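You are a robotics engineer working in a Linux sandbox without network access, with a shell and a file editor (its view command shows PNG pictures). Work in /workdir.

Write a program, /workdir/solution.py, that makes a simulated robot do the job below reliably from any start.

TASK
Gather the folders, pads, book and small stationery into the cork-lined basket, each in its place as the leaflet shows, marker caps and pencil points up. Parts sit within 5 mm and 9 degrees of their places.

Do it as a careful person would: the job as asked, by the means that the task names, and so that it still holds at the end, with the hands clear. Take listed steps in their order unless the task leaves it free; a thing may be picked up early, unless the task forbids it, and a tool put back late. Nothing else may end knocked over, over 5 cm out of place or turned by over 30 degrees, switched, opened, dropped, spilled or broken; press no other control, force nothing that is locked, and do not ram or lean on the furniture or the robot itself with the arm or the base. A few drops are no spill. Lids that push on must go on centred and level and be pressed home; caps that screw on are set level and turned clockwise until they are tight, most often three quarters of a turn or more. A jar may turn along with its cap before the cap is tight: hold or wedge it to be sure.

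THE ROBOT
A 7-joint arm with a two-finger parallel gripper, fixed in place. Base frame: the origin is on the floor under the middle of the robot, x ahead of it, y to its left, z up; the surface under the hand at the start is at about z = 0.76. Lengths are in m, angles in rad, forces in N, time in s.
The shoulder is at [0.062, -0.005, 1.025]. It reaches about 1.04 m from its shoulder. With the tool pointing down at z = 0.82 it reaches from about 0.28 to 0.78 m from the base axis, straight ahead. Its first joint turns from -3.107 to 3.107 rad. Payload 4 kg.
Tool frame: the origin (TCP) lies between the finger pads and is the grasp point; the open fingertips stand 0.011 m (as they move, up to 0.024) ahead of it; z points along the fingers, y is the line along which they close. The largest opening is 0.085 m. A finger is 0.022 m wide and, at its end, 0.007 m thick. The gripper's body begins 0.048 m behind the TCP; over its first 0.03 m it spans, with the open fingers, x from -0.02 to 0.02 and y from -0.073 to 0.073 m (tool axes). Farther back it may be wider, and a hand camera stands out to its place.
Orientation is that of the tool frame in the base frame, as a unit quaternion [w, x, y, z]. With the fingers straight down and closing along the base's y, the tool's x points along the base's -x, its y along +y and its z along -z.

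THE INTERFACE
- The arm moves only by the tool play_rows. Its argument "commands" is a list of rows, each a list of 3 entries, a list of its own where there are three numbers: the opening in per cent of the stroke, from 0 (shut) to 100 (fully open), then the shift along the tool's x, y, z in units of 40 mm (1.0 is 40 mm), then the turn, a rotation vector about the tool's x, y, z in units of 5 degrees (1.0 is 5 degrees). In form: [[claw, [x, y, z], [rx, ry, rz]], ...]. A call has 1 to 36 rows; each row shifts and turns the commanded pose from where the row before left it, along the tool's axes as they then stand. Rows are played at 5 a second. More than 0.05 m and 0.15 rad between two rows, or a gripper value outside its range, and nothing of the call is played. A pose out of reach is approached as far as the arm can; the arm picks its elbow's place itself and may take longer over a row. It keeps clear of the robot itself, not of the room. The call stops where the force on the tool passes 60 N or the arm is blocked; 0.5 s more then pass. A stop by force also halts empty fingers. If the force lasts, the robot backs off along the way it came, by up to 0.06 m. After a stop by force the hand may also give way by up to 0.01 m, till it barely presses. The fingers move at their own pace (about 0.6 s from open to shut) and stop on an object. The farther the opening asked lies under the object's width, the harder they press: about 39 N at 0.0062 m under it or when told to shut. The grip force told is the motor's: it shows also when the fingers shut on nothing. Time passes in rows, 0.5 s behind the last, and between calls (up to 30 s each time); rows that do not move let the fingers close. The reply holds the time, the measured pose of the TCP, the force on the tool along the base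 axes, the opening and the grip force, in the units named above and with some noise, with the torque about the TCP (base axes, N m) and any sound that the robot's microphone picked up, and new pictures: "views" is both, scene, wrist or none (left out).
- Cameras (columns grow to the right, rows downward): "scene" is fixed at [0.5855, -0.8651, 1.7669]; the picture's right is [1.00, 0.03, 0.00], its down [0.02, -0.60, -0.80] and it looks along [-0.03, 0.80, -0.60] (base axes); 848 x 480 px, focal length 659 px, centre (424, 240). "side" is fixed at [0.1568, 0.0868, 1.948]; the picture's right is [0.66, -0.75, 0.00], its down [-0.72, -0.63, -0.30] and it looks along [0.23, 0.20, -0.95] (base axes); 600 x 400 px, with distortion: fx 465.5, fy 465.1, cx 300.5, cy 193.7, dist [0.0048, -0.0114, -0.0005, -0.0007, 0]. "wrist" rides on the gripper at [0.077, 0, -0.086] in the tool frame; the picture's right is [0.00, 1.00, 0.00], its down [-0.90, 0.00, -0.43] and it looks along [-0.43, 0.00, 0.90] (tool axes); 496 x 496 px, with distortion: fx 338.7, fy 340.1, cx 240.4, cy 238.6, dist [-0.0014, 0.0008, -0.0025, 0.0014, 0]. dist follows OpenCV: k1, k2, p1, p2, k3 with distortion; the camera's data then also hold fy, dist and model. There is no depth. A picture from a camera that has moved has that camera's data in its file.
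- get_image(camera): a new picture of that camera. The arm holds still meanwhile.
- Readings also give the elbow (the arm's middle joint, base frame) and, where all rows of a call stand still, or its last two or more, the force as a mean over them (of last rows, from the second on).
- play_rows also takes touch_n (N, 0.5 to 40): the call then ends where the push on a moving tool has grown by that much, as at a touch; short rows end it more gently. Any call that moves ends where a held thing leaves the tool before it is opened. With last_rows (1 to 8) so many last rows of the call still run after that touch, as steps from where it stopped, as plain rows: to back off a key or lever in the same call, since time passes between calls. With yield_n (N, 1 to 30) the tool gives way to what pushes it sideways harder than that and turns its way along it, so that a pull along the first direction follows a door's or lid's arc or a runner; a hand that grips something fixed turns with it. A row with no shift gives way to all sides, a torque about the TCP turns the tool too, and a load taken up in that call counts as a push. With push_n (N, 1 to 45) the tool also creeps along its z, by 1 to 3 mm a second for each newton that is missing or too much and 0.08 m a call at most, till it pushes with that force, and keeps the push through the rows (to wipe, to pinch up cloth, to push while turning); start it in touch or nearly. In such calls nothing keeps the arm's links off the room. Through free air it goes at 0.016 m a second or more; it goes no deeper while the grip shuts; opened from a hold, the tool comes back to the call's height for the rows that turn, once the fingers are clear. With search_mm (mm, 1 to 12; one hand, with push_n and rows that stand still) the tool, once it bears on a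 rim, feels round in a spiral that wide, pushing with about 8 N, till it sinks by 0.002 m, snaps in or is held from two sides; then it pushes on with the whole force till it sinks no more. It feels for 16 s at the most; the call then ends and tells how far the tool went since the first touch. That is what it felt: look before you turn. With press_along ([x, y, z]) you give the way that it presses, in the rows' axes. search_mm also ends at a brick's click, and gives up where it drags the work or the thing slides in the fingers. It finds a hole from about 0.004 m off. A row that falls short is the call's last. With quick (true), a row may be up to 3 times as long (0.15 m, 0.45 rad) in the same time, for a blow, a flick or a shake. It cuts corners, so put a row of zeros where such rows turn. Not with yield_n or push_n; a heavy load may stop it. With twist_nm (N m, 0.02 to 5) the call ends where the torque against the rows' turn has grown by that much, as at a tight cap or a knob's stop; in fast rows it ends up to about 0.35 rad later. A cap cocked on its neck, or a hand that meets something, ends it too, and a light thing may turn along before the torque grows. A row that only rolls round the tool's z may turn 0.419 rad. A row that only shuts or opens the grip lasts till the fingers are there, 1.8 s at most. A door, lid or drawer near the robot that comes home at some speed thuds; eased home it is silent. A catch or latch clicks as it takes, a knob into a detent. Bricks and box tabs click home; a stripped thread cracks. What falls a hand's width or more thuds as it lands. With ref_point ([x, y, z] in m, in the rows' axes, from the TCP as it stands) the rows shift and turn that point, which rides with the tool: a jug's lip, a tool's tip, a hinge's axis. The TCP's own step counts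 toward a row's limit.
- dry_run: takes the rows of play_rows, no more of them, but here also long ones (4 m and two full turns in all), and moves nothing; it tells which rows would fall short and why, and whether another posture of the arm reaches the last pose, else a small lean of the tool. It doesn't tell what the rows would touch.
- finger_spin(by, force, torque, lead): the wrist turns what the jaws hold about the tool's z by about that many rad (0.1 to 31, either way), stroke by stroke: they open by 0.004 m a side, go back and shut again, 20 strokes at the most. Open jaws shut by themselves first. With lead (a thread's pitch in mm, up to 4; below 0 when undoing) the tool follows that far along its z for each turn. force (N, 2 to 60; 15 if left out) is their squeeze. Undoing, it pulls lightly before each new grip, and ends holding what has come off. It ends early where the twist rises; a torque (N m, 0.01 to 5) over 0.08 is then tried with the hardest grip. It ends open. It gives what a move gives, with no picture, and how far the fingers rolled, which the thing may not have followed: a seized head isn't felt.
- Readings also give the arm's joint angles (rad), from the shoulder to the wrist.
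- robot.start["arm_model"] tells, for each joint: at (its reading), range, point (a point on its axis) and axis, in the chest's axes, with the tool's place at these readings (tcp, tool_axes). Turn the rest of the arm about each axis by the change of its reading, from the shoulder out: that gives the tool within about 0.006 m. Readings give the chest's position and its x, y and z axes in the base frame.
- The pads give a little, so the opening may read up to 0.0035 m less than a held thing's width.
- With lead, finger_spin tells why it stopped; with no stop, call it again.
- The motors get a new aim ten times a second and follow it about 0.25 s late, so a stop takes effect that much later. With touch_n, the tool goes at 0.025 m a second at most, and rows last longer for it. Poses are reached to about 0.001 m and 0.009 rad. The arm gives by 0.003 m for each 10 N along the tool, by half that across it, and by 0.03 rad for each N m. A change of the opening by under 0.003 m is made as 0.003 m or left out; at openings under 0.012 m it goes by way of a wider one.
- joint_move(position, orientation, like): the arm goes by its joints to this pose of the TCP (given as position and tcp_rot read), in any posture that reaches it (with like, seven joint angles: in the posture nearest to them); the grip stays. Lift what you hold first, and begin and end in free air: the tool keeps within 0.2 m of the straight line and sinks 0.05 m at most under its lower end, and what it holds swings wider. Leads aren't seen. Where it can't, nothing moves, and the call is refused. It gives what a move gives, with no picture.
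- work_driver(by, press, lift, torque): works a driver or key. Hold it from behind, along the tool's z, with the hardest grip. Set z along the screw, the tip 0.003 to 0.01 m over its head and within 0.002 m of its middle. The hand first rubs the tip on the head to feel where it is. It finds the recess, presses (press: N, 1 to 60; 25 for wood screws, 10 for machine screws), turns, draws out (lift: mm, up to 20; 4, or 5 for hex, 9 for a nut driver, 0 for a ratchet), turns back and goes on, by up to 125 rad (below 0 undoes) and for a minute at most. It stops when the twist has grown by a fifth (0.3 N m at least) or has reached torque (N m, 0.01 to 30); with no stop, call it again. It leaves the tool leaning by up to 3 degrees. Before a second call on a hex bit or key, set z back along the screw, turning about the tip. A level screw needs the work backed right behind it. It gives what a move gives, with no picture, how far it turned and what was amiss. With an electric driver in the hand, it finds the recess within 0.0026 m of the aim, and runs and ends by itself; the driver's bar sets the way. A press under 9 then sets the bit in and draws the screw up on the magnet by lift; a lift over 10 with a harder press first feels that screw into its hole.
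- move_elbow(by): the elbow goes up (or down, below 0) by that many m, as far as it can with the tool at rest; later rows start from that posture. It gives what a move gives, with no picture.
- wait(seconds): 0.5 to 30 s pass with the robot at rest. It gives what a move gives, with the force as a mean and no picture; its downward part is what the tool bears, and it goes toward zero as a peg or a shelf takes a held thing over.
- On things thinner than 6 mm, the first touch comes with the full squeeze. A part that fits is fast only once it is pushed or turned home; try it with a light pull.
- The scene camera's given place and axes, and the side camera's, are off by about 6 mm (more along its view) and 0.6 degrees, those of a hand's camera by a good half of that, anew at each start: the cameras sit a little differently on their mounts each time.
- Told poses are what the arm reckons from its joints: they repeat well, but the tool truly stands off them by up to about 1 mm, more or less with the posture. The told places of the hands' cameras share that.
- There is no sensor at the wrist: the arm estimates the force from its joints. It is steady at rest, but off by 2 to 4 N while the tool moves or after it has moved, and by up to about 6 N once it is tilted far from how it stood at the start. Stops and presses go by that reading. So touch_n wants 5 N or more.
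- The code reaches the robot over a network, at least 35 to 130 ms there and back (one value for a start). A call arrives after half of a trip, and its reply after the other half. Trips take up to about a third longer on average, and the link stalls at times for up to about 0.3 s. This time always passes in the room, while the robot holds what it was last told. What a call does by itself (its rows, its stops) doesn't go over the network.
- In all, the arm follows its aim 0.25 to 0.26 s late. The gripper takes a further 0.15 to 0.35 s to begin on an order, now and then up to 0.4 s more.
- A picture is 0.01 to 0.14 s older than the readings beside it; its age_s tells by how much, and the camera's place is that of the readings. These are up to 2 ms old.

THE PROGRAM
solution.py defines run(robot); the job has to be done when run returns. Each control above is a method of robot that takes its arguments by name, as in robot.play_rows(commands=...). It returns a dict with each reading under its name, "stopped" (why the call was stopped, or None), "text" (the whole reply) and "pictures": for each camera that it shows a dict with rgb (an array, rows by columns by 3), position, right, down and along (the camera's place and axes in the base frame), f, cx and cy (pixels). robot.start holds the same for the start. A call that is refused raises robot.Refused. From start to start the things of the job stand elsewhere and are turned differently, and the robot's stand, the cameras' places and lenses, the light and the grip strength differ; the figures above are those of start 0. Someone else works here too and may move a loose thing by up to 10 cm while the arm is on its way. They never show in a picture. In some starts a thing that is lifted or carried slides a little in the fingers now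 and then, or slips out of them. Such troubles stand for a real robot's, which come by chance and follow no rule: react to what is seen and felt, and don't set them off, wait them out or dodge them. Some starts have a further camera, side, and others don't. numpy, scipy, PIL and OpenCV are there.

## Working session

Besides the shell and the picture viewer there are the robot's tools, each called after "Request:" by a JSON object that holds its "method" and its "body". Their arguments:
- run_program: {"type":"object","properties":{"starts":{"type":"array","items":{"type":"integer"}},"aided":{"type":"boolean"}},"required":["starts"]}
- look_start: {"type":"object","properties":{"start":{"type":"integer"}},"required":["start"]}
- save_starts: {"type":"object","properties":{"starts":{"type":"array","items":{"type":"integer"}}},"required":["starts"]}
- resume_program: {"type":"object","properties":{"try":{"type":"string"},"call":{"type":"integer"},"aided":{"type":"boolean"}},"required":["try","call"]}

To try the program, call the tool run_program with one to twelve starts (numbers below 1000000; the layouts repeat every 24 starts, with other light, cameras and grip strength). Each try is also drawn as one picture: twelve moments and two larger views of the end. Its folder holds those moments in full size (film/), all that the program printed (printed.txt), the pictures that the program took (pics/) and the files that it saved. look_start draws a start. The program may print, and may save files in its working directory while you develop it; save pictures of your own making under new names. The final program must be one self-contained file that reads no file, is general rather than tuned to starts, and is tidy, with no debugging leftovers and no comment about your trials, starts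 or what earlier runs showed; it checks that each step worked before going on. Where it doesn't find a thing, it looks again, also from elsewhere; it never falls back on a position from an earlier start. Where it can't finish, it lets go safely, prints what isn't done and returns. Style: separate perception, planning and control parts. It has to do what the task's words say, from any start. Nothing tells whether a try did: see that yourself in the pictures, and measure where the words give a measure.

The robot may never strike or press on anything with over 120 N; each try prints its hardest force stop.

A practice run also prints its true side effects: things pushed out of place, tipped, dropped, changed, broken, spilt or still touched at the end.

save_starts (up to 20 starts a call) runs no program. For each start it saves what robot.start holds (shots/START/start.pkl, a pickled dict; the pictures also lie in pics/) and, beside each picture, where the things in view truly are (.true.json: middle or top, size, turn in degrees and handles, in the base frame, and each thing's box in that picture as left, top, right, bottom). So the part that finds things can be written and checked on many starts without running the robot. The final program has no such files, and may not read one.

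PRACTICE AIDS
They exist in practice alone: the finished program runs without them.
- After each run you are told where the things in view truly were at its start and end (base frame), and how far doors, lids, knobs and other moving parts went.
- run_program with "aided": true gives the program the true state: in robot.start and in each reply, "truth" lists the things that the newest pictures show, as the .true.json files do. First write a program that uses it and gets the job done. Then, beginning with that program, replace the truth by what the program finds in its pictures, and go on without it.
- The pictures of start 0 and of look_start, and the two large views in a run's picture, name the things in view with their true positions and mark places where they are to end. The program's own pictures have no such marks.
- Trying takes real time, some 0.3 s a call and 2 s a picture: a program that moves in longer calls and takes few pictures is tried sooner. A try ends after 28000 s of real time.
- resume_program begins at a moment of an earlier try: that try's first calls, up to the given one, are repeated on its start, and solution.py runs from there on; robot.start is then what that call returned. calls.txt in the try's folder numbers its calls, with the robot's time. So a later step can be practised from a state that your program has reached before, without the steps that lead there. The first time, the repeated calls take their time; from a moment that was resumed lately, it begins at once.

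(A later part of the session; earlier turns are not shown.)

```bash
cd /workdir/dev/src; cat a_geometry.py c2_things.py d1_views.py
```

```text
"""Fills the cork-lined basket with the stationery, step by step as its leaflet shows.

Parts: geometry helpers, what is known of the things, perception, planning, control, the job.
Poses are 4x4 matrices in the base frame; lengths are in metres, angles in radians.
"""
import itertools
from dataclasses import dataclass, field, replace

import cv2
import numpy as np
from scipy.spatial import ConvexHull, Delaunay
from scipy.spatial.transform import Rotation

# ======================================================================================
# Geometry
# ======================================================================================

MM = 0.001
DEG = np.pi / 180
X, Y, Z = np.eye(3)


def unit(v):
    v = np.asarray(v, float)
    return v / np.maximum(np.linalg.norm(v, axis=-1, keepdims=True), 1e-12)


def rot(vector):
    """Rotation matrix of a rotation vector."""
    return cv2.Rodrigues(np.asarray(vector, float).reshape(3, 1))[0]


def rotvec(matrix):
    return Rotation.from_matrix(matrix[:3, :3]).as_rotvec()


def pose(position=(0, 0, 0), rotation=None):
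    out = np.eye(4)
    out[:3, 3] = position
    if rotation is not None:
        out[:3, :3] = rotation
    return out


def turn(vector):
    return pose(rotation=rot(vector))


def upright(x, y, z, yaw):
    return pose((x, y, z), rot(Z * yaw))


def twist(six):
    """Pose of a shift and a rotation vector."""
    return pose(six[:3], rot(six[3:6]))


def inverse(frame):
    return pose(-frame[:3, :3].T @ frame[:3, 3], frame[:3, :3].T)


def carry(frame, points):
    return np.asarray(points, float) @ frame[:3, :3].T + frame[:3, 3]


def shifted(frame, by):
    """The pose moved by a vector given in the base frame."""
    return pose(by) @ frame


def yaw_of(frame):
    return np.arctan2(frame[1, 0], frame[0, 0])


def wrap(angle):
    return (angle + np.pi) % (2 * np.pi) - np.pi


def gap(a, b):
    """Distance and angle between two poses."""
    return np.linalg.norm(a[:3, 3] - b[:3, 3]), np.linalg.norm(rotvec(a[:3, :3].T @ b[:3, :3]))


def between(a, b, share):
    step = rotvec(a[:3, :3].T @ b[:3, :3])
    return pose(a[:3, 3] + share * (b[:3, 3] - a[:3, 3]), a[:3, :3] @ rot(share * step))


def subdivide(a, b, length, angle):
    """Poses after a, up to b, no farther apart than the given length and angle."""
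    distance, rotation = gap(a, b)
    count = max(1, int(np.ceil(max(distance / length, rotation / angle) - 1e-9)))
    return [between(a, b, (k + 1) / count) for k in range(count)]


def box_corners(size, centre=(0, 0, 0)):
    return np.array(list(itertools.product((-0.5, 0.5), repeat=3))) * size + centre


@dataclass
class Box:
    frame: np.ndarray
    size: np.ndarray
    name: str = ""

    @staticmethod
    def spanning(x, y, z, name=""):
        """The box between the given limits along the three axes."""
        limits = np.sort(np.array([x, y, z], float), axis=1)
        return Box(pose(limits.mean(1)), limits[:, 1] - limits[:, 0], name)

    @staticmethod
    def bar(a, b, width, thickness, name=""):
        """A bar from a to b with its ends drawn out; the width lies along x where it can."""
        a, b = np.asarray(a, float), np.asarray(b, float)
        along = unit(b - a)
        across = unit(np.cross(along, X if abs(along[0]) < 0.9 else Y))
        axes = np.array([np.cross(across, along), across, along]).T
        return Box(pose((a + b) / 2, axes), np.array([width, thickness, np.linalg.norm(b - a) + thickness]), name)

    def at(self, frame):
        return Box(frame @ self.frame, self.size, self.name)

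    def grown(self, by):
        return Box(self.frame, self.size + 2 * np.asarray(by), self.name)

    def corners(self):
        return carry(self.frame, box_corners(self.size))

    def blocks(self, eye, points):
        """Which of the points the box hides from the eye."""
        back = inverse(self.frame)
        start = carry(back, eye)
        way = carry(back, points) - start
        way[np.abs(way) < 1e-12] = 1e-12
        a, b = (-self.size / 2 - start) / way, (self.size / 2 - start) / way
        enter, leave = np.minimum(a, b).max(-1), np.maximum(a, b).min(-1)
        return (enter < leave) & (enter < 1) & (leave > 0)


class Boxes:
    """Many boxes at once."""

    WIDE = 0.03  # wider gaps all read as this

    def __init__(self, boxes):
        self.frames = np.array([box.frame for box in boxes]).reshape(-1, 4, 4)
        self.halves = np.array([box.size for box in boxes]).reshape(-1, 3) / 2

    def lowest(self, frame):
        frames = frame @ self.frames
        return np.min(frames[:, 2, 3] - np.sum(np.abs(frames[:, 2, :3]) * self.halves, axis=1))

    def distances(self, points):
        """From each point to each box."""
        local = np.einsum("nmi,mij->nmj", points[:, None] - self.frames[:, :3, 3], self.frames[:, :3, :3])
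        return np.linalg.norm(np.maximum(np.abs(local) - self.halves, 0), axis=2)

    def gap_to(self, others, frame=np.eye(4)):
        """The narrowest gap between these boxes, put at a pose, and the others; overlaps are negative."""
        frames = frame @ self.frames
        i, j = np.nonzero(others.distances(frames[:, :3, 3]) - np.linalg.norm(self.halves, axis=1)[:, None] < self.WIDE)
        if not len(i):
            return self.WIDE
        mine, theirs = frames[i, :3, :3], others.frames[j, :3, :3]
        my_axes, their_axes = mine.transpose(0, 2, 1), theirs.transpose(0, 2, 1)
        crossed = np.cross(my_axes[:, :, None], their_axes[:, None, :]).reshape(-1, 9, 3)
        axes = unit(np.concatenate([my_axes, their_axes, crossed], axis=1))
        apart = np.abs(axes @ (frames[i, :3, 3:] - others.frames[j, :3, 3:]))
        apart -= np.abs(axes @ mine) @ self.halves[i][:, :, None] + np.abs(axes @ theirs) @ others.halves[j][:, :, None]
        apart[np.linalg.norm(axes, axis=2) < 0.5] = -np.inf
        return min(apart.max(1).min(), self.WIDE)


# ======================================================================================
# The things of the job
# ======================================================================================

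TABLE = 0.76
CORK_TOP = TABLE + 0.0565
CORK = np.array([0, 0, 332.1, 241.6]) * MM


@dataclass(eq=False)
class Part:
    """A thing that goes into the basket.

    Its frame has the origin under its foot, x along its width, y away from its front and z up, as it stands
    in the basket. The basket's frame lies in the middle of the cork's top: x to the right, y to the back.
    """

    name: str
    size: np.ndarray
    shape: Shape
    mouth: np.ndarray  # middle, then width and breadth, or diameter
    depth: float
    kind: str
    home: np.ndarray = None  # where it stands in the rack or lies on the pen rest
    turns: int = 1  # in how many turns about z it looks the same
    bodies: list = field(default_factory=list)

    def __post_init__(self):
        self.size, self.mouth, self.depth = np.array(self.size) * MM, np.array(self.mouth) * MM, self.depth * MM
        self.bodies = self.bodies or [Box(pose(Z * self.size[2] / 2), self.size)]
        for body in self.bodies:
            body.name = self.name

    @property
    def seat(self):
        return pose((*self.mouth[:2], -self.depth))

    @property
    def middle(self):
        return Z * self.size[2] / 2

    @property
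    def holder(self):
        return {"flat": "rack", "pack": "rack", "pen": "pen rest"}.get(self.kind)


def in_rack(x, y, lean=0.0):
    return pose(np.array([x, y, 5]) * MM, rot(X * -lean * DEG))


def on_rest(place, length, height):
    """Pens lie side by side along the rest's y, pointing along its x."""
    return pose(np.array([-length / 2, place, height]) * MM, rot(Y * 90 * DEG))


def folder(name, colour, v, y):
    shape = Shape(block(colour, 305, 6, (0, 225)))
    return Part(name, (305, 6, 225), shape, (0, v, 311.5, 9), 48.5, "flat", in_rack(0, y, 2))


def pad(name, colour, size, mouth, home, depth=48.5):
    width, thickness, height = size
    top = block("white", width, thickness, (height - 0.2, height))
    cover = block(colour, width, (-thickness / 2 - 0.1, -thickness / 2), (0, height - 0.1))
    return Part(name, size, Shape(top, cover), mouth, depth, "flat", in_rack(*home))


def marker(colour, u, place):
    shape = Shape(rod(colour, (0, 12), (2.5, 15), (12, 16.2)), rod("white", (12, 16.2), (96.3, 16.2)),
                  rod(colour, (96.3, 16.4), (130, 16.4), (134, 15), (136, 12)))
    return Part(f"{colour} marker", (16, 16, 136), shape, (u, -45.8, 18.9), 38.5, "pen", on_rest(place, 136, 23), 0)


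def pencil(name, u, place):
    shape = Shape(rod("eraser", (0, 5), (1, 6), (5, 6)), rod("glossy green", (18.3, 7), (156.5, 7)),
                  rod("wood", (156.5, 6.6), (170, 1.6)))
    return Part(name, (7.4, 7.4, 175), shape, (u, -7.8, 10.9), 43.5, "pen", on_rest(place, 175, 19), 0)


def stapler(colour, length, u, width):
    end = length / 2
    profile = [(-end, 11, 0), (-end, 11, 4), (end - 3, 11, 0), (end - 3, 11, 4), (1 - end, 8.2, 19.5),
               (-0.69 * end, 10.9, 22.5), (0.22 * end, 7.5, 28.5), (0.81 * end, 6.1, 29.8), (end - 0.5, 6.9, 24),
               (end - 7.3, 11, 23.5), (end, 6.2, 14.6)]
    shape = Shape(Piece(colour, [(x, side * y, z) for x, y, z in profile for side in (-1, 1)]))
    return Part(f"{colour} stapler", (length, 22, 29), shape, (u, -50.6, width, 26.3), 9.5, "small")


def charger(colour, u):
    shape = Shape(block(colour, 37.8, 23.6, (0, 42.5), bevel=1.7))
    bodies = [Box.spanning((-0.019, 0.019), (-0.012, 0.012), (0, 0.042)),
              Box.spanning((-0.012, 0.012), (-0.002, 0.002), (0.042, 0.061))]
    return Part(f"{colour} charger", (38, 24, 42), shape, (u, -94.7, 42.1, 28.1), 14.5, "small", turns=2, bodies=bodies)


def battery_pack():
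    shape = Shape(block("card", 75, (7.5, 8.3), (0, 110), bevel=0.3))
    bodies = [Box.spanning((-0.0375, 0.0375), (0.0075, 0.0085), (0, 0.11)),
              Box.spanning((-0.031, 0.031), (-0.0085, 0.0075), (0, 0.055))]
    return Part("battery pack", (75, 17, 110), shape, (12.1, -6.8, 79.8, 20.7), 28.5, "pack", in_rack(-90, -130),
                bodies=bodies)


def glue_stick():
    shape = Shape(rod("black", (0, 20.6), (11.4, 20.6)), rod("orange", (11.4, 21.3), (84.5, 21.3), (85.5, 19.3)))
    return Part("glue stick", (21, 21, 85.5), shape, (135.1, -91.8, 23.8), 28.5, "small", turns=0)


STEPS = [  # in the leaflet's order
    folder("manila folder", "manila", 103.2, -4),
    folder("payroll folder", "teal", 78.2, 38),
    pad("blue steno pad", "sky", (146, 8, 214), (80, 52.2, 151.6, 11.5), (-80, -87.5)),
    pad("yellow steno pad", "yellow", (146, 8, 214), (-80, 52.2, 151.6, 11.5), (80, -46)),
    pad("black notebook", "black", (142, 8, 195), (80, 25.2, 147.7, 11.6), (-80, -46)),
    pad("red notebook", "red", (142, 8, 195), (-80, 25.2, 147.7, 11.6), (79.3, -88.3)),
    battery_pack(),
    pad("book", "purple", (110, 16, 175), (-97.9, -6.8, 115.7, 19.7), (59.5, -129.7), 43.5),
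    pencil("left pencil", 98.1, 40),
    pencil("right pencil", 138.1, -40),
    marker("red", 68.1, 0),
    marker("green", 105.1, -80),
    marker("blue", 142.1, 80),
    stapler("yellow", 66, -7.8, 71.2),
    stapler("red", 92, -107.7, 97.3),
    charger("teal", -79.8),
    charger("grey", -134.8),
    glue_stick(),
    Part("pink cube", (45, 45, 41.6), Shape(block("pink", 45, 45, (0, 41.6))), (66.1, -88.7, 49, 49), 14.5, "small", turns=4),
    Part("staple box", (60, 20, 38), Shape(block("blue", 60, 20, (0, 38))), (-11.8, -94.6, 64.2, 24), 14.5, "small",
         turns=2),
]


def pockets(parts, borders=()):
    return Pattern(*([part.mouth for part in parts if len(part.mouth) == n] for n in (4, 3)), borders)


BASKET = pockets(STEPS, [CORK])
RACKED = [part for part in STEPS if part.kind in ("flat", "pack")]
STAPLERS = [part for part in STEPS if part.kind == "small" and part.turns == 1]
PENS = [part for part in STEPS if part.kind == "pen"]
LEAFLET_LEAN = turn(X * -30 * DEG)
LEAFLET = Assembly([(Shape(block("paper", 420, (0, 1), (0, 300))), LEAFLET_LEAN)])


def solid(name, x, y, z):
    return Box.spanning(*np.array([x, y, z]) * MM, name)


FIXTURES = {
    "basket": [solid("cork", (-178, 178), (-133, 133), (-56, 0))]
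    + [solid("rim", (-181, 181), (side * 123, side * 136), (-56, 4)) for side in (-1, 1)]
    + [solid("rim", (side * 168, side * 181), (-136, 136), (-56, 4)) for side in (-1, 1)],
    "rack": [solid("rack", (-168, 168), (-157, 67), (0, 35))],
    "pen rest": [solid("pen rest", (-46, 46), (-102, 102), (0, 6))]
    + [solid("rail", (side * 36, side * 45), (-102, 102), (0, 24)) for side in (-1, 1)],
    "leaflet": [solid("leaflet", (-215, 215), (-5, 10), (0, 305)).at(LEAFLET_LEAN),
                solid("leaflet", (-215, 215), (150, 260), (0, 250))],
}


# ======================================================================================
# Perception: pictures, outlines and fits
# ======================================================================================


class View:
    """One picture of the wrist camera, with what the hand hides in it."""

    def __init__(self, picture, opening, mount_error=np.eye(4), gains=(1, 1, 1)):
        axes = np.array([picture["right"], picture["down"], picture["along"]]).T
        self.told = pose(picture["position"], Rotation.from_matrix(axes).as_matrix())
        self.tool = self.told @ inverse(CAMERA_MOUNT)
        self.focal = np.array([picture["f"], picture.get("fy", picture["f"])])
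        self.centre = np.array([picture["cx"], picture["cy"]])
        self.distortion = np.array(picture.get("dist", np.zeros(5)), float)
        self.raw = np.asarray(picture["rgb"], np.float32)
        self.opening = opening
        self.adjust(mount_error, gains)

    def adjust(self, mount_error, gains):
        """Takes in what is known of the camera's mount and of its colour cast."""
        self.frame = self.told @ mount_error
        self.eye = self.frame[:3, 3]
        self.rgb = self.raw * np.float32(gains)
        self.maps = {}
        self.free = np.zeros(self.raw.shape[:2], np.uint8)
        self.free[3:-3, 3:-3] = 1
        self.leave_out(hand_boxes(self.opening)[:13])

    def leave_out(self, boxes):
        """Disregards what lies behind boxes that are given in the tool frame."""
        for box in boxes:
            corners = self.project(box.grown(1.2 * MM).at(self.tool).corners())
            cv2.fillConvexPoly(self.free, cv2.convexHull(np.round(corners).astype(np.int32)), 0)

    def project(self, points):
        """Pixels of points; those behind the camera fall far outside."""
        local = carry(inverse(self.frame), points)
        depth = np.maximum(local[..., 2], 0.1 * np.hypot(local[..., 0], local[..., 1]) + 1e-9)
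        x, y = local[..., 0] / depth, local[..., 1] / depth
        square = x * x + y * y
        k1, k2, p1, p2 = np.multiply.outer(self.distortion[:4], square < 2)
        gain = 1 + square * (k1 + square * k2)
        bent = np.stack([x * gain + 2 * p1 * x * y + p2 * (square + 2 * x * x),
                         y * gain + 2 * p2 * x * y + p1 * (square + 2 * y * y)], axis=-1)
        return bent * self.focal + self.centre

    def rays(self, pixels):
        """Rays of pixels in the camera's frame, at unit depth."""
        matrix = np.array([[self.focal[0], 0, self.centre[0]], [0, self.focal[1], self.centre[1]], [0, 0, 1]])
        flat = cv2.undistortPoints(np.reshape(pixels, (-1, 1, 2)).astype(float), matrix, self.distortion)
        return np.c_[flat.reshape(-1, 2), np.ones(len(flat))]

    def sample(self, image, pixels, smooth=cv2.INTER_LINEAR):
        """An image's values at pixels (an array of rows of them); zero outside."""
        pixels = np.asarray(pixels, np.float32)
        return cv2.remap(image, pixels[..., 0], pixels[..., 1], smooth)

    def shows(self, pixels):
        return self.sample(self.free, pixels[None], cv2.INTER_NEAREST)[0] > 0

    def likeness(self, colour):
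        """How well each pixel agrees with a colour, from 0 to 1."""
        if colour == RELIEF and colour not in self.maps:
            light = np.log(cv2.GaussianBlur(self.rgb, (0, 0), 0.8).sum(2) + 40)
            self.maps[colour] = np.clip((light - cv2.GaussianBlur(light, (0, 0), 10)) / 0.15, -1, 1)
        if colour not in self.maps:
            if "hsv" not in self.maps:
                self.maps["hsv"] = cv2.cvtColor(cv2.GaussianBlur(self.rgb, (0, 0), 0.7) / 255, cv2.COLOR_RGB2HSV)
            self.maps[colour] = COLOURS[colour].likeness(self.maps["hsv"]).astype(np.float32)
        return self.maps[colour]
```

```bash
cd /workdir/dev/src; cat d2_fits.py d3_scene.py
```

```text
@dataclass
class Sighting:
    """Edges of a shape as one view shows them: for each point, the line that it must lie on."""

    view: View
    points: np.ndarray
    lines: np.ndarray
    weights: np.ndarray
    expected: int

    def misses(self, frame, camera=None):
        """How far, in pixels, the points lie off their lines when the shape is at that pose."""
        local = carry(inverse(self.view.frame if camera is None else camera) @ frame, self.points)
        return self.view.focal[0] * np.sum(self.lines * local, axis=1) / local[:, 2]


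def visible_outline(view, shape, frame, hiders):
    eye = carry(inverse(frame), view.eye)
    spacing = np.clip(5 * np.linalg.norm(eye - Z * 0.05) / view.focal[0], 2 * MM, 6 * MM)
    outline = shape.outline(eye, spacing)
    seen = outline.at(frame)
    pixels = view.project(seen.points)
    share = np.linalg.norm(view.project(seen.points + spacing * seen.tangents) - pixels, axis=1) / 3.5
    keep = view.shows(pixels) & (np.diff(np.floor(np.r_[0, np.cumsum(np.minimum(share, 1))] + 0.5)) > 0)
    for box in hiders:
        keep &= ~box.blocks(view.eye, seen.points + 1 * MM * seen.normals)
    return outline.only(keep)


def find_edges(view, shape, frame, reach, hiders=(), leniency=0.0):
    """Searches across the shape's outline, up to so many pixels, for where the picture has its edges.

    The leniency is what an edge counts that has not the expected colour inside.
    """
    outline = visible_outline(view, shape, frame, hiders)
    if len(outline.points) < 3:
        return Sighting(view, np.zeros((0, 3)), np.zeros((0, 3)), np.zeros(0), 0)
    seen = outline.at(frame)
    pixels = view.project(seen.points)
    along = unit(view.project(seen.points + 1e-4 * seen.tangents) - pixels)
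    across = np.c_[along[:, 1], -along[:, 0]]
    across *= np.sign(np.sum((view.project(seen.points + 1e-4 * seen.normals) - pixels) * across, axis=1))[:, None]

    steps = np.arange(-np.ceil(reach) - 3, np.ceil(reach) + 3.01, 0.5)
    track = pixels[:, None] + across[:, None] * steps[:, None]
    profile = np.mean([view.sample(view.rgb, track + k * along[:, None], cv2.INTER_CUBIC) for k in (-1, 0, 1)], axis=0)
    fall = profile[:, 4:-6] - profile[:, 6:-4]
    change = np.linalg.norm(fall, axis=2)
    fitting = np.ones((len(pixels), len(steps) - 12))
    for colour in set(outline.colours):
        rows = outline.colours == colour
        if colour == RELIEF:
            change[rows] = np.maximum(fall[rows].sum(2), 0) / np.sqrt(3)
        else:
            like = view.sample(view.likeness(colour), track[rows])
            inside = np.maximum(np.maximum(like[:, 1:-11], like[:, 3:-9]), like[:, 5:-7])
            fitting[rows] = np.maximum(inside, leniency) * (1 - 0.7 * np.minimum(like[:, 9:-3], like[:, 11:-1]))
    before, here, after = change[:, :-2], change[:, 1:-1], change[:, 2:]
    offsets = steps[6:-6] + 0.25 * (before - after) / np.minimum(before - 2 * here + after, -1e-6)
    clear = view.sample(view.free, track[:, 6:-6], cv2.INTER_NEAREST) > 0
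    merit = ((here >= before) & (here > after) & (here > 5) & clear) * fitting * here / (here + 10)
    best = np.arange(len(pixels)), np.argmax(merit * np.exp(-0.4 * (steps[6:-6] / reach) ** 2), axis=1)
    good = merit[best] > 0.1
    if not good.any():
        return Sighting(view, np.zeros((0, 3)), np.zeros((0, 3)), np.zeros(0), len(good))
    found = (pixels + across * offsets[best][:, None])[good]
    lines = np.cross(view.rays(found), view.rays(found + along[good]))
    lines /= np.linalg.norm(lines[:, :2], axis=1, keepdims=True)
    return Sighting(view, outline.points[good], lines, np.minimum(2 * merit[best][good], 1), len(good))


@dataclass
class Fit:
    frame: np.ndarray
    support: float  # the share of the outline in sight that lies on edges of the picture
    count: int  # how many points of the outline were in sight

    def holds(self, support=0.55, count=15):
        return self.support >= support and self.count >= count

    def merit(self):
        return self.support * min(1, self.count / 40)


def solve_robustly(misses, weights, freedom, tolerance, step):
    """Gauss-Newton on pixel misses, against a prior of zero with the given spreads."""
    freedom = np.asarray(freedom, float)
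    weights = weights * min(1, 60 / max(weights.sum(), 1)) / 0.5**2
    for round_ in range(6):
        now = misses(step)
        slopes = np.array([misses(step + 1e-6 * axis) - now for axis in np.eye(len(step))]).T / 1e-6
        trust = weights / (1 + (now / (tolerance * max(1, 3 - round_))) ** 2) ** 2
        normal = slopes.T @ (slopes * trust[:, None]) + np.diag(freedom**-2)
        step = step - np.linalg.solve(normal, slopes.T @ (trust * now) + step / freedom**2)
    return step


def fit_shape(shape, guess, views, freedom, hiders=(), reaches=(8, 4, 2), pivot=np.eye(4), leniency=0.0):
    """Moves a shape from its guessed pose until its outline lies on the edges of the views.

    The freedom gives the spreads of shift and turn along the axes of the pivot, a pose in the shape's frame.
    """
    frame, back = guess, inverse(pivot)
    for reach in reaches:
        sightings = [find_edges(view, shape, frame, reach, hiders, leniency) for view in views]
        offset = back @ inverse(guess) @ frame @ pivot
        start = np.r_[offset[:3, 3], rotvec(offset)]

        def misses(step):
            return np.concatenate([s.misses(guess @ pivot @ twist(step) @ back) for s in sightings])

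        weights = np.concatenate([s.weights for s in sightings])
        step = solve_robustly(misses, weights, freedom, max(0.7, reach / 4), start)
        frame = guess @ pivot @ twist(step) @ back
    count = sum(s.expected for s in sightings)
    return Fit(frame, np.sum(weights * np.exp(-0.5 * (misses(step) / 1.0) ** 2)) / max(count, 1), count)


def scan(views, marks, centre, reach, yaws, step=3 * MM, keep=3):
    """The best upright poses, within reach of a centre, for marks: (colour, weight, points in the thing's frame)."""
    radius = max(np.linalg.norm(points[:, :2], axis=1).max() for _, _, points in marks)
    cells, border = int(reach / step), int(radius / step) + 2
    ticks = np.arange(-cells - border, cells + border + 1) * step
    grid = np.stack(np.meshgrid(centre[0] + ticks, centre[1] + ticks, indexing="ij"), axis=-1)
    layers = {}

    def layer(colour, level):
        if (colour, level) not in layers:
            points = np.dstack([grid, np.full(grid.shape[:2], centre[2] + level * 4 * MM)])
            total, seen = 0, 0
            for view in views:
                pixels = view.project(points)
                free = view.sample(view.free, pixels, cv2.INTER_NEAREST).astype(np.float32)
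                total, seen = total + free * view.sample(view.likeness(colour), pixels), seen + free
            layers[colour, level] = total / (seen + 0.3)
        return layers[colour, level]

    size = 2 * cells + 1
    scores = np.zeros((len(yaws), size, size), np.float32)
    for score, yaw in zip(scores, yaws):
        for colour, weight, points in marks:
            places = np.round(points @ rot(Z * yaw).T / [step, step, 4 * MM]).astype(int) + [border, border, 0]
            part = np.zeros_like(score)
            for i, j, level in places:
                part += layer(colour, level)[i:i + size, j:j + size]
            score += weight / len(points) * part
    best = []
    for _ in range(keep):
        k, i, j = np.unravel_index(np.argmax(scores), scores.shape)
        best.append((float(scores[k, i, j]), upright(*grid[i + border, j + border], centre[2], yaws[k])))
        alike = np.abs(wrap(np.asarray(yaws) - yaws[k])) < 30 * DEG
        scores[alike, max(0, i - 4):i + 5, max(0, j - 4):j + 5] = -np.inf
    return best


# ======================================================================================
# Perception: where the things are
# ======================================================================================

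ON_TABLE = (0.01, 0.01, 1e-4, 1e-4, 1e-4, 0.15)
ASKEW = (0.01, 0.01, 0.003, 0.05, 0.05, 0.15)
ALL_ROUND = np.arange(0, 360, 2) * DEG
MOST_LEAN = 6.5 * MM  # at a part's top; its middle is then some 3.5 mm from its place


class Scene:
    """What is known of the things' poses, by fixture name or by part."""

    def __init__(self):
        self.at = {}
        self.placed = set()
        self.ground = None  # the stretch of table on which the things were found

    def seat(self, part):
        return self.at["basket"] @ part.seat

    def put_in(self, part):
        self.at[part] = self.seat(part)
        self.placed.add(part)

    def lean(self, part, frame):
        """How far the top of a part at this pose is from over its pocket; along a slot does not count."""
        seat = self.seat(part)
        offset = carry(inverse(seat) @ frame, Z * part.size[2])
        return seat[:3, :3] @ (offset * [part.kind != "flat", 1, 0])

    def leans(self, part, frame, strictness=1.0):
        return part.kind in ("flat", "pen") and np.linalg.norm(self.lean(part, frame)) > MOST_LEAN * strictness

    def move(self, thing, frame):
        """Notes a thing's new pose; what stands in it goes along."""
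        for part in self.members(thing):
            self.at[part] = frame @ inverse(self.at[thing]) @ self.at[part]
        self.at[thing] = frame

    def members(self, fixture):
        return [part for part in STEPS if (part in self.placed if fixture == "basket" else self.holder(part) == fixture)]

    def holder(self, part):
        """The rack or the pen rest, if the part is in its place there."""
        if part in self.at and part.holder in self.at:
            home = self.at[part.holder] @ part.home
            if np.linalg.norm(carry(self.at[part], part.middle) - carry(home, part.middle)) < 0.03:
                return part.holder
        return None

    def boxes(self, without=()):
        found = []
        for thing, frame in self.at.items():
            if thing not in without:
                found += [box.at(frame) for box in (FIXTURES[thing] if isinstance(thing, str) else thing.bodies)]
        return found

    def hiders(self, without=()):
        """The boxes that may hide a thing from the camera."""
        return [box for box in self.boxes(without) if box.name != "rail"]


def points_inside(piece):
    corners = piece.corners[np.linspace(0, len(piece.corners) - 1, 12).astype(int)]
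    middle = piece.corners.mean(0)
    return np.vstack([middle + share * (corners - middle) for share in (0.3, 0.7)])


def points_round(low, high, height, count=6):
    """Points on a level rectangle."""
    xs, ys = np.linspace(low[0], high[0], count), np.linspace(low[1], high[1], count)
    return np.array([(x, y, height) for x in xs for y in ys if x in xs[[0, -1]] or y in ys[[0, -1]]])


def colour_marks(part, frame):
    """Marks for a part's colours, and against the same colours before and behind it."""
    marks = []
    for piece in part.shape.pieces:
        inside = points_inside(piece)
        if part in RACKED:  # only their tops can be seen
            inside[:, 2] = np.maximum(inside[:, 2], part.size[2] - (0.03 if piece.colour != "white" else 0))
        inside = carry(frame, inside)
        beside = np.vstack([inside[::2] + Y * 0.016, inside[1::2] - Y * 0.016])
        marks += [(piece.colour, 1, inside), (piece.colour, -0.7, beside)]
    return marks


def best_of(fits):
    return max(fits, key=Fit.merit, default=Fit(np.eye(4), 0, 0))


def best_fit(shape, guesses, views, freedom, hiders=lambda guess: (), reaches=(8, 4, 2), **options):
    return best_of(fit_shape(shape, guess, views, freedom, hiders(guess), reaches, **options) for guess in guesses)


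def search_basket(scene, views, centre, reach, yaws=ALL_ROUND):
    """Finds the basket by the pattern of the pockets in its cork, and by what stands in it."""
    patterns = [Pattern([], [], BASKET.borders)]
    for kinds in (("flat",), ("pack", "small"), ("pen",)):
        empty = [part for part in STEPS if part.kind in kinds and part not in scene.placed]
        patterns += [pockets(empty)] if empty else []
    marks = []
    for pattern in patterns:
        edges = pattern.outline(None, 0.02)
        marks += [(RELIEF, side, edges.points - side * 4 * MM * edges.normals) for side in (1, -1)]
    for part in scene.placed:
        marks += [(colour, weight / 4, points) for colour, weight, points in colour_marks(part, part.seat)]
    guesses = [frame for _, frame in scan(views, marks, np.r_[centre[:2], CORK_TOP], reach, yaws, keep=6)]

    def contents(guess):
        return [body.at(guess @ part.seat).grown(2 * MM) for part in scene.placed for body in part.bodies]

    return best_fit(BASKET, guesses, views, (0.01, 0.01, 0.0005 if scene.placed else 0.005, 0.002, 0.002, 0.05), contents)


def calibrate(views, basket):
    """The error of the camera's mount, from views of the basket; also gives the basket's pose."""
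    step = np.zeros(12)
    for reach in (10, 5, 2, 2):
        for view in views:
            view.adjust(twist(step[:6]), (1, 1, 1))
        sightings = [find_edges(view, BASKET, basket @ twist(step[6:]), reach) for view in views]

        def misses(trial):
            frame, mount = basket @ twist(trial[6:]), twist(trial[:6])
            return np.concatenate([s.misses(frame, s.view.told @ mount) for s in sightings])

        weights = np.concatenate([s.weights for s in sightings])
        freedom = [0.03] * 3 + [0.06] * 3 + [0.05, 0.05, 0.02, 0.003, 0.003, 0.1]
        step = solve_robustly(misses, weights, freedom, max(0.7, reach / 4), step)
    support = np.sum(np.abs(misses(step)) < 1) / max(1, sum(s.expected for s in sightings))
    return twist(step[:6]), Fit(basket @ twist(step[6:]), support, len(weights))


def colour_gains(views, basket):
    """Factors for red, green and blue that give the cork its usual colour."""
    edges = Pattern(BASKET.rectangles).outline(None, 0.01)
    cork = carry(basket, edges.points - 4 * MM * edges.normals)
    samples = []
    for view in views:
        pixels = view.project(cork)
        samples.append(view.sample(view.raw, pixels[None])[0][view.shows(pixels)])
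    return CORK_RGB / np.median(np.vstack(samples), axis=0)


def search_holder(fixture, parts, views, centre, reach, yaws):
    """Finds the rack or the pen rest by the parts that are still in it."""
    marks = [mark for part in parts for mark in colour_marks(part, part.home)]
    guesses = [frame for _, frame in scan(views, marks, np.r_[centre[:2], TABLE], reach, yaws, keep=4)]

    def members(guess):
        bodies = [body.grown(-0.4 * MM).at(guess @ part.home) for part in parts for body in part.bodies]
        return bodies + [FIXTURES["rack"][0].at(guess)] if fixture == "rack" else []

    return best_fit(Assembly((part.shape, part.home) for part in parts), guesses, views, ON_TABLE, members)


def search_leaflet(views, centre, reach, yaws):
    def border(inset):
        sheet = points_round((-0.21 + inset, inset), (0.21 - inset, 0.3 - inset), 0, 9)
        return carry(LEAFLET_LEAN, sheet[:, [0, 2, 1]])

    marks = [("paper", 1, border(6 * MM)), ("paper", -1, border(-10 * MM))]
    guesses = [frame for _, frame in scan(views, marks, np.r_[centre[:2], TABLE], reach, yaws, step=6 * MM)]
    return best_fit(LEAFLET, guesses, views, (0.02, 0.02, 0.003, 0.02, 1e-4, 0.1), reaches=(14, 8, 4, 3))


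def search_part(scene, part, views, centre, reach, rest=np.eye(4), level=TABLE):
    """Finds a part that rests in the given way on a level surface."""
    piece = max(part.shape.pieces, key=lambda p: np.ptp(p.corners, axis=0).prod())
    corners = carry(rest, piece.corners)
    low, high, top = corners.min(0) - 7 * MM, corners.max(0) + 7 * MM, corners[:, 2].max()
    marks = [(p.colour, 1, carry(rest, points_inside(p))) for p in (part.shape.pieces if part.kind == "pen" else [piece])]
    marks.append((piece.colour, -1, points_round(low, high, top * 0.8)))
    if piece.colour == "orange":  # much like the table, but brighter
        lid, ring = points_round(low / 4, high / 4, top, 3), points_round(low, high, top)
        marks += [(key, sign, points) for key in ("bright orange", RELIEF) for sign, points in ((1, lid), (-1, ring))]
    if rest[2, 2] < 0.9:
        yaws = np.arange(0, 360, 4) * DEG
    else:
        yaws = np.arange(0, 360 / max(part.turns, 2), 10) * DEG if part.turns else [0.0]
    others, bodies = Boxes(scene.boxes(without=[part, "pen rest"])), Boxes(part.bodies)
    places = [frame @ rest for _, frame in scan(views, marks, np.r_[centre[:2], level], reach, yaws, keep=8)]
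    guesses = [frame for frame in places if bodies.gap_to(others, frame) > -4 * MM][:4]
    if part in STAPLERS and rest[2, 2] > 0.9:
        guesses += [frame @ turn(Z * np.pi) for frame in guesses]
    fits = [best_fit(part.shape, guesses, views, freedom, lambda guess: scene.hiders([part]), pivot=inverse(rest))
            for freedom in ([ON_TABLE, ASKEW] if part in PENS else [ON_TABLE])]
    return fits[-1] if fits[-1].support > fits[0].support + 0.1 else fits[0]


def search_dropped(scene, part, views, centre):
    """Finds a part that may have been moved or may have fallen, standing or lying."""
    lying = [pose(Z * part.size[1] / 2) @ turn(X * side * np.pi / 2) @ pose(-part.middle) for side in (1, -1)]
    rests = {"flat": [], "pen": lying[:1]}.get(part.kind, [np.eye(4)] + lying[:2 if part.turns == 1 else 1])
    levels = [TABLE]
    for fixture, level in (("basket", CORK_TOP), ("pen rest", TABLE + 0.018), ("rack", TABLE + 0.035)):
        if fixture in scene.at and Boxes(FIXTURES[fixture]).distances(carry(inverse(scene.at[fixture]), [centre])).min() < 0.06:
            levels.append(level)
    fits = [search_part(scene, part, views, centre, 0.2, rest, level) for rest in rests for level in levels]
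    return best_of(fits)


def track_basket(scene, views):
    """The basket's pose, if the views show it about where it was."""
    hiders = [box.grown(1.5 * MM) for box in scene.hiders(without=["basket"])]
    return fit_shape(BASKET, scene.at["basket"], views, (0.003, 0.003, 1e-5, 1e-5, 1e-5, 0.01), hiders, (6, 3, 2))


def track_part(scene, part, views, spin=0.0):
    """A part's pose, if the views show it about where it was, but for a given turn."""
    frame, pivot = scene.at[part] @ turn(Z * spin), np.eye(4)
    if scene.holder(part) == "rack":
        freedom = (0.0005, 0.001, 0.0003, 2 * DEG, 1e-4, 0.03)
    elif frame[2, 2] < 0.9:
        freedom, pivot = ON_TABLE, pose(part.middle, frame[:3, :3].T)
    else:
        freedom = (0.005, 0.005, 0.0003, 1e-4, 1e-4, 0.1 if part.turns else 1e-4)
    return fit_shape(part.shape, frame, views, freedom, scene.hiders([part]), (14, 7, 3, 2), pivot, 0.3)


def track_seated(scene, part, views):
    """The pose of a part in its pocket, where a slender one may lean."""
    pivot, leans = pose(Z * part.depth / 2), [0 * Z]
    freedom = (0.0015, 0.0015, 0.0005, 0.01, 0.01, 0.03 if part.turns else 1e-4)
    if part.kind == "flat":
        leans += [X * lean * DEG for lean in (-4, -2, 2, 4)]
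        freedom = (0.0015, 0.0007, 0.0003, 0.03, 0.002, 0.01)
    elif part.kind == "pen":
        leans += [rot(Z * heading * DEG) @ X * 4 * DEG for heading in range(0, 360, 45)]
        freedom = (0.001, 0.001, 0.0003, 0.03, 0.03, 1e-4)
    guesses = [scene.seat(part) @ pivot @ turn(lean) @ inverse(pivot) for lean in leans]
    hiders = scene.hiders([part])
    fits = [fit_shape(part.shape, guess, views, freedom, hiders, (10, 5, 2), pivot, 0.3) for guess in guesses]
    return best_of(fit for fit in fits if np.linalg.norm(scene.lean(part, fit.frame)) < 0.02)


def shows_seated(part, fit):
    """An empty pocket lends the outline of a small part more support than that of a slender one."""
    return fit.holds(0.6 if part.kind == "small" else 0.42)


def slide_of(part, view, frame):
    """How far a gripped folder or pad that stands square is from this pose, along its width."""
    width, thickness, height = part.size / MM
    shape = part.shape if len(part.shape.pieces) == 1 else Shape(block("paper", width, thickness - 0.3, (0, height)))
    freedom, top = (0.002, 0.0005, 0.0005, 0.003, 0.002, 0.003), pose(Z * part.size[2])
    fits = [fit_shape(shape, frame @ pose(X * shift), [view], freedom, (), (5, 2.5, 1.5), top, 0.3)
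            for shift in np.arange(-20, 21, 2) * MM]
    return (inverse(frame) @ max(fits, key=lambda fit: fit.support).frame @ top)[0, 3]


def facing(views, point, count=2):
    """The views that have a point nearest to their middle."""
    return sorted(views, key=lambda view: np.linalg.norm(view.project(point) - view.centre))[:count]
```

```bash
cd /workdir/dev/src; cat g_scout.py i_job.py
```

```text
class Scout:
    """Goes looking for things and notes them in the scene."""

    SURVEY = [(-0.38, 0.02), (-0.12, -0.18), (0.17, -0.18), (0.44, -0.15), (0.38, 0.1)]  # in the basket's frame
    WIDER_SURVEY = [(-0.35, -0.2), (0.6, -0.05), (0.3, -0.3), (-0.45, 0.2), (0.05, 0.25), (0.0, -0.3)]

    def __init__(self, pilot, scene):
        self.pilot, self.scene = pilot, scene

    def find_basket(self):
        for azimuth in np.array([20, -20, 55, 0, 40, -50, 85]) * DEG:
            centre = rot(Z * azimuth) @ X * 0.55 + Z * CORK_TOP
            views = self.pilot.view_of(centre, 0.5)
            found = search_basket(self.scene, views, centre, 0.25) if views else None
            if found and found.holds(0.75, 200) and self.calibrate(views, found.frame):
                return
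        raise Trouble("the basket was not found")

    def calibrate(self, views, basket):
        """Learns the camera's mount and colour cast from views round the basket."""
        middle = basket[:3, 3]
        azimuth = np.arctan2(middle[1], middle[0])
        for roll in np.array([-90, 0, 90]) * DEG:
            tool = pose((*middle[:2], TABLE + 0.31), rot(Z * (azimuth + roll)) @ TOOL_DOWN)
            if any(self.pilot.ways(tool)):
                self.pilot.go(tool)
                views.append(self.pilot.look())
        views += self.pilot.view_of(middle, 0.4, azimuth + np.pi, 35)
        mount, found = calibrate(views, basket)
        trace("calibrate", mount=np.r_[mount[:3, 3], rotvec(mount)] * 1000, fit=found)  #DEV
        if found.holds(0.75):
            self.pilot.mount, self.pilot.gains = mount, colour_gains(views, found.frame)
            self.scene.at["basket"] = found.frame
        return found.holds(0.75)

    def survey(self, wanted):
        """Looks over the table, and farther afield if need be, until the wanted things are all found."""
        scene, views = self.scene, []
        for spots in [self.SURVEY] + [[spot] for spot in self.WIDER_SURVEY]:
            for spot in spots:
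                views += self.pilot.view_of(carry(scene.at["basket"], (*spot, 0)), 0.45)
            wanted = [thing for thing in wanted if not (views and self.find(thing, views))]
            if not wanted:
                break
        return not wanted

    def find(self, thing, views):
        """Searches views of the table for a thing, and tells whether it was found."""
        scene, basket = self.scene, self.scene.at["basket"]
        if thing == "leaflet":
            found = search_leaflet(views, carry(basket, (0.35, 0.2, 0)), 0.25, yaw_of(basket) + np.arange(-50, 51, 3) * DEG)
            good, parts = found.holds(0.7), []
        elif thing in FIXTURES:
            centre, parts = carry(basket, X * (-0.36 if thing == "rack" else 0.34)), [p for p in STEPS if p.holder == thing]
            found = search_holder(thing, parts, facing(views, centre), centre, 0.25, yaw_of(basket) + np.arange(30, 151, 2) * DEG)
            good = found.holds(0.4)
        else:
            found = search_part(scene, thing, views, carry(basket, (0.1, -0.1, 0)), 0.55)
            good, parts = found.holds(0.4, 40), []
        trace(_nm(thing), fit=found)  #DEV
        if good:
            scene.at.update({thing: found.frame} | {part: found.frame @ part.home for part in parts})
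        return good

    def find_again(self, part):
        """Looks for a part round where it was last known: in its pocket, in its holder, then anywhere."""
        scene, views = self.scene, []
        if part in scene.at:
            centre = carry(scene.at[part], part.middle)
            if np.linalg.norm((centre - scene.seat(part)[:3, 3])[:2]) < 0.025 and self.inspect(part):
                scene.placed.add(part)
                return
            for aside in ((0.06, 0.06, 0), (-0.06, -0.06, 0), (0.1, -0.1, 0), (-0.1, 0.1, 0)):
                views += self.pilot.view_of(centre + aside, 0.36)
                if len(views) > 1 and (self.find_in_holder(part, views) or self.find_loose(part, views, centre)):
                    return
        if part.kind != "small" or not self.survey([part]):
            raise Trouble("it was not found")

    def find_in_holder(self, part, views):
        scene, holder = self.scene, self.scene.holder(part)
        if holder is None:
            return False
        yaws = yaw_of(scene.at[holder]) + np.arange(-50, 51, 2) * DEG
        found = search_holder(holder, scene.members(holder), views, scene.at[holder][:3, 3], 0.15, yaws)
        trace(holder, fit=found, was=scene.at[holder])  #DEV
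        if found.holds(0.45, 50) and max(np.divide(gap(found.frame, scene.at[holder]), (5 * MM, 2 * DEG))) > 1:
            scene.move(holder, found.frame)
        found = track_part(scene, part, views)
        trace(part.name, fit=found, was=scene.at[part])  #DEV
        if found.holds(0.45):
            scene.at[part] = found.frame
        return found.holds(0.45)

    def find_loose(self, part, views, centre):
        found = search_dropped(self.scene, part, views, centre)
        trace(part.name, fit=found, was=self.scene.at[part])  #DEV
        if found.holds(0.5, 40):
            self.scene.at[part] = found.frame
        return found.holds(0.5, 40)

    def orient(self, part):
        """Looks at a stapler from the side, where hinge and jaw differ most. Tells whether it was seen."""
        scene, frame, views, found = self.scene, self.scene.at[part], [], None
        outer = np.sign(frame[:3, 1] @ (frame - scene.at["basket"])[:3, 3])
        for side, aside in itertools.product((outer, -outer), (0, 40)):
            views += self.pilot.view_of(carry(frame, part.middle), 0.24, yaw_of(frame) + side * (90 + aside) * DEG, 45)
            if views:
                other, found = sorted((track_part(scene, part, views, spin) for spin in (0, np.pi)), key=Fit.merit)
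                trace("orient", fit=found, other=other.support, was=frame)  #DEV
                if found.count >= 40 and (found.support < 0.3 or found.support > other.support + 0.15):
                    break
        if found and found.holds(0.5):
            scene.at[part] = found.frame
        return found is None or found.holds(0.5)

    def sees_basket(self):
        """Tells whether the basket is about where it was, for all that the camera shows from here."""
        scene = self.scene
        found = track_basket(scene, [self.pilot.look()])
        trace("basket", fit=found, was=scene.at["basket"])  #DEV
        if found.count < 100:
            return True
        if found.support < 0.45 or max(np.divide(gap(found.frame, scene.at["basket"]), (4 * MM, 1.5 * DEG))) > 1:
            return False
        scene.move("basket", between(scene.at["basket"], found.frame, found.count / (found.count + 900)))
        return True

    def find_basket_again(self):
        """Looks for the basket round where it was, and returns how far it has moved."""
        scene, basket, views = self.scene, self.scene.at["basket"], []
        for aside in ((0.06, -0.08, 0), (-0.06, -0.08, 0), (0.15, 0, 0), (-0.15, 0, 0)):
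            views += self.pilot.view_of(carry(basket, aside), 0.48)
            if len(views) > 1:
                found = search_basket(scene, views, basket[:3, 3], 0.15, yaw_of(basket) + np.arange(-50, 51, 2) * DEG)
                trace("basket", fit=found, was=basket)  #DEV
                if found.holds(0.7, 80):
                    scene.move("basket", shifted(found.frame, Z * (basket[2, 3] - found.frame[2, 3])))
                    return gap(basket, scene.at["basket"])[0]
        raise Trouble("the basket was not found again")

    def view_from_front(self, target, distance, aside, tilt):
        return self.pilot.view_of(target, distance, yaw_of(self.scene.at["basket"]) + (90 + aside) * DEG, -tilt)

    def overview(self):
        points = carry(self.scene.at["basket"], [(x, -0.02, 0.06) for x in (-0.07, 0.07)])
        return [view for point in points for view in self.view_from_front(point, 0.34, 0, 10)]

    def inspect(self, part):
        """Looks closely at a part's pocket, and tells whether the part is in it."""
        scene, views = self.scene, []
        top = carry(scene.seat(part), Z * part.size[2])
        for aside, tilt in ((35, 20), (-35, 20), (0, 0)):
            views += self.view_from_front(top, 0.26, aside, tilt)
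            if len(views) > 1:
                found = track_seated(scene, part, views)
                trace("inspect", fit=found, part=part.name, lean=scene.at["basket"][:3, :3].T @ scene.lean(part, found.frame) * 1000)  #DEV
                if shows_seated(part, found):
                    scene.at[part] = found.frame if scene.leans(part, found.frame) else scene.seat(part)
                    return True
        return False


# ======================================================================================
# The job
# ======================================================================================


def neighbours(part):
    """The part, and the folders and pads that the fingers may brush as they let it go."""
    return [other for other in STEPS
            if other is part or (other.kind == part.kind == "flat" and abs(other.mouth[1] - part.mouth[1]) < 0.035)]


class Job:
    """Stows the parts in the leaflet's order and sees to it that they stay as they should."""

    ATTEMPTS = 6

    def __init__(self, robot):
        self.arm, self.scene = Arm(robot), Scene()
        self.pilot = Pilot(self.arm, Planner(self.arm.kinematics, self.scene))
        self.scout = Scout(self.pilot, self.scene)
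        self.handler = Handler(self.pilot, self.scout)
        self.troubles = {}  # for each part that is amiss, what went wrong last

    def run(self):
        self.explore()
        for part in STEPS:
            self.stow(part)
        for _ in range(3):
            trace("==== review", job=self)  #DEV
            for part in [part for part in STEPS if part not in self.scene.placed]:
                self.stow(part)
            if self.review(STEPS, self.scout.overview()):
                break
        trace("==== end", job=self)  #DEV
        self.pilot.view_of(self.scene.at["basket"][:3, 3], 0.5)

    def explore(self):
        scene = self.scene
        self.arm.shift(Z * max(0.01, TABLE + 0.39 - self.arm.aim[2, 3]), Arm.STEADY)
        self.scout.find_basket()
        self.scout.survey(["rack", "pen rest", "leaflet"] + [part for part in STEPS if part.kind == "small"])
        if "rack" not in scene.at:
            raise Trouble("the rack was not found")
        scene.ground = Delaunay([frame[:2, 3] for frame in scene.at.values()])

    def stow(self, part):
        """Gets one part into its pocket, mending what goes wrong on the way."""
        for _ in range(self.ATTEMPTS):
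            trace("==== " + part.name, job=self)  #DEV
            try:
                sure = (part in self.troubles or part not in self.scene.at) and self.recover(part)
                self.troubles.pop(part, None)
                if part not in self.scene.placed:
                    if not self.pilot.load:
                        self.handler.fetch(part, sure)
                    self.handler.deliver(part)
                if part in self.scene.placed:
                    self.review(neighbours(part), [self.pilot.look()], straighten=part.kind == "flat")
                if part in self.scene.placed:
                    return
            except Trouble as trouble:
                trace("TROUBLE", why=trouble)  #DEV
                self.arm.robot.get_image(camera="scene")  #DEV
                self.troubles[part] = trouble
        if self.pilot.load:
            self.handler.abandon(part)

    def recover(self, part):
        """Gets back to a known state after trouble. Tells whether the part has just been found."""
        if self.pilot.load and not self.arm.holding:
            self.handler.note_drop(part)
        if not self.pilot.load:
            self.scout.find_again(part)
            return True
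        if self.scout.find_basket_again() > 3 * MM or part.kind == "flat":
            self.handler.choose_spot(part, seatings(part))
        else:
            self.handler.put_aside(part)
        return False

    def review(self, parts, views, straighten=True):
        """Checks those of the parts that are in the basket, more closely where the views leave a doubt.

        Tells whether all was well without the hand's doing anything.
        """
        scene, well = self.scene, len(self.scene.placed) == len(STEPS)
        for part in [part for part in parts if part in scene.placed]:
            self.troubles.pop(part, None)
            found = track_seated(scene, part, views)
            trace("seated", fit=found, part=part.name, lean=scene.at["basket"][:3, :3].T @ scene.lean(part, found.frame) * 1000)  #DEV
            if not shows_seated(part, found) or (straighten and scene.leans(part, found.frame, 0.7)):
                try:
                    well &= self.settle(part, straighten)
                except Trouble as trouble:
                    trace("TROUBLE", why=trouble)  #DEV
                    self.troubles[part], well = trouble, False
        return well

    def settle(self, part, straighten):
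        """Makes sure that a part is in its pocket and sets it upright. Tells whether it needed nothing."""
        for nudges in range(4):
            if not self.scout.inspect(part):
                self.scene.placed.remove(part)
                raise Trouble("it is not seen in its pocket")
            if not (straighten and self.scene.leans(part, self.scene.at[part])):
                return nudges == 0
            self.handler.straighten(part)
        raise Trouble("it does not stay upright")

    def report(self):
        for part in STEPS:
            if part not in self.scene.placed or part in self.troubles:
                print(f"Not done: the {part.name} ({self.troubles.get(part, 'its turn did not come')}).")


def run(robot):
    robot = Recorder(robot)  #DEV
    job = Job(robot)
    try:
        job.run()
    except Trouble as trouble:
        print(f"Stopped: {trouble}.")
    finally:  #DEV
        robot.save()  #DEV
    job.report()
```

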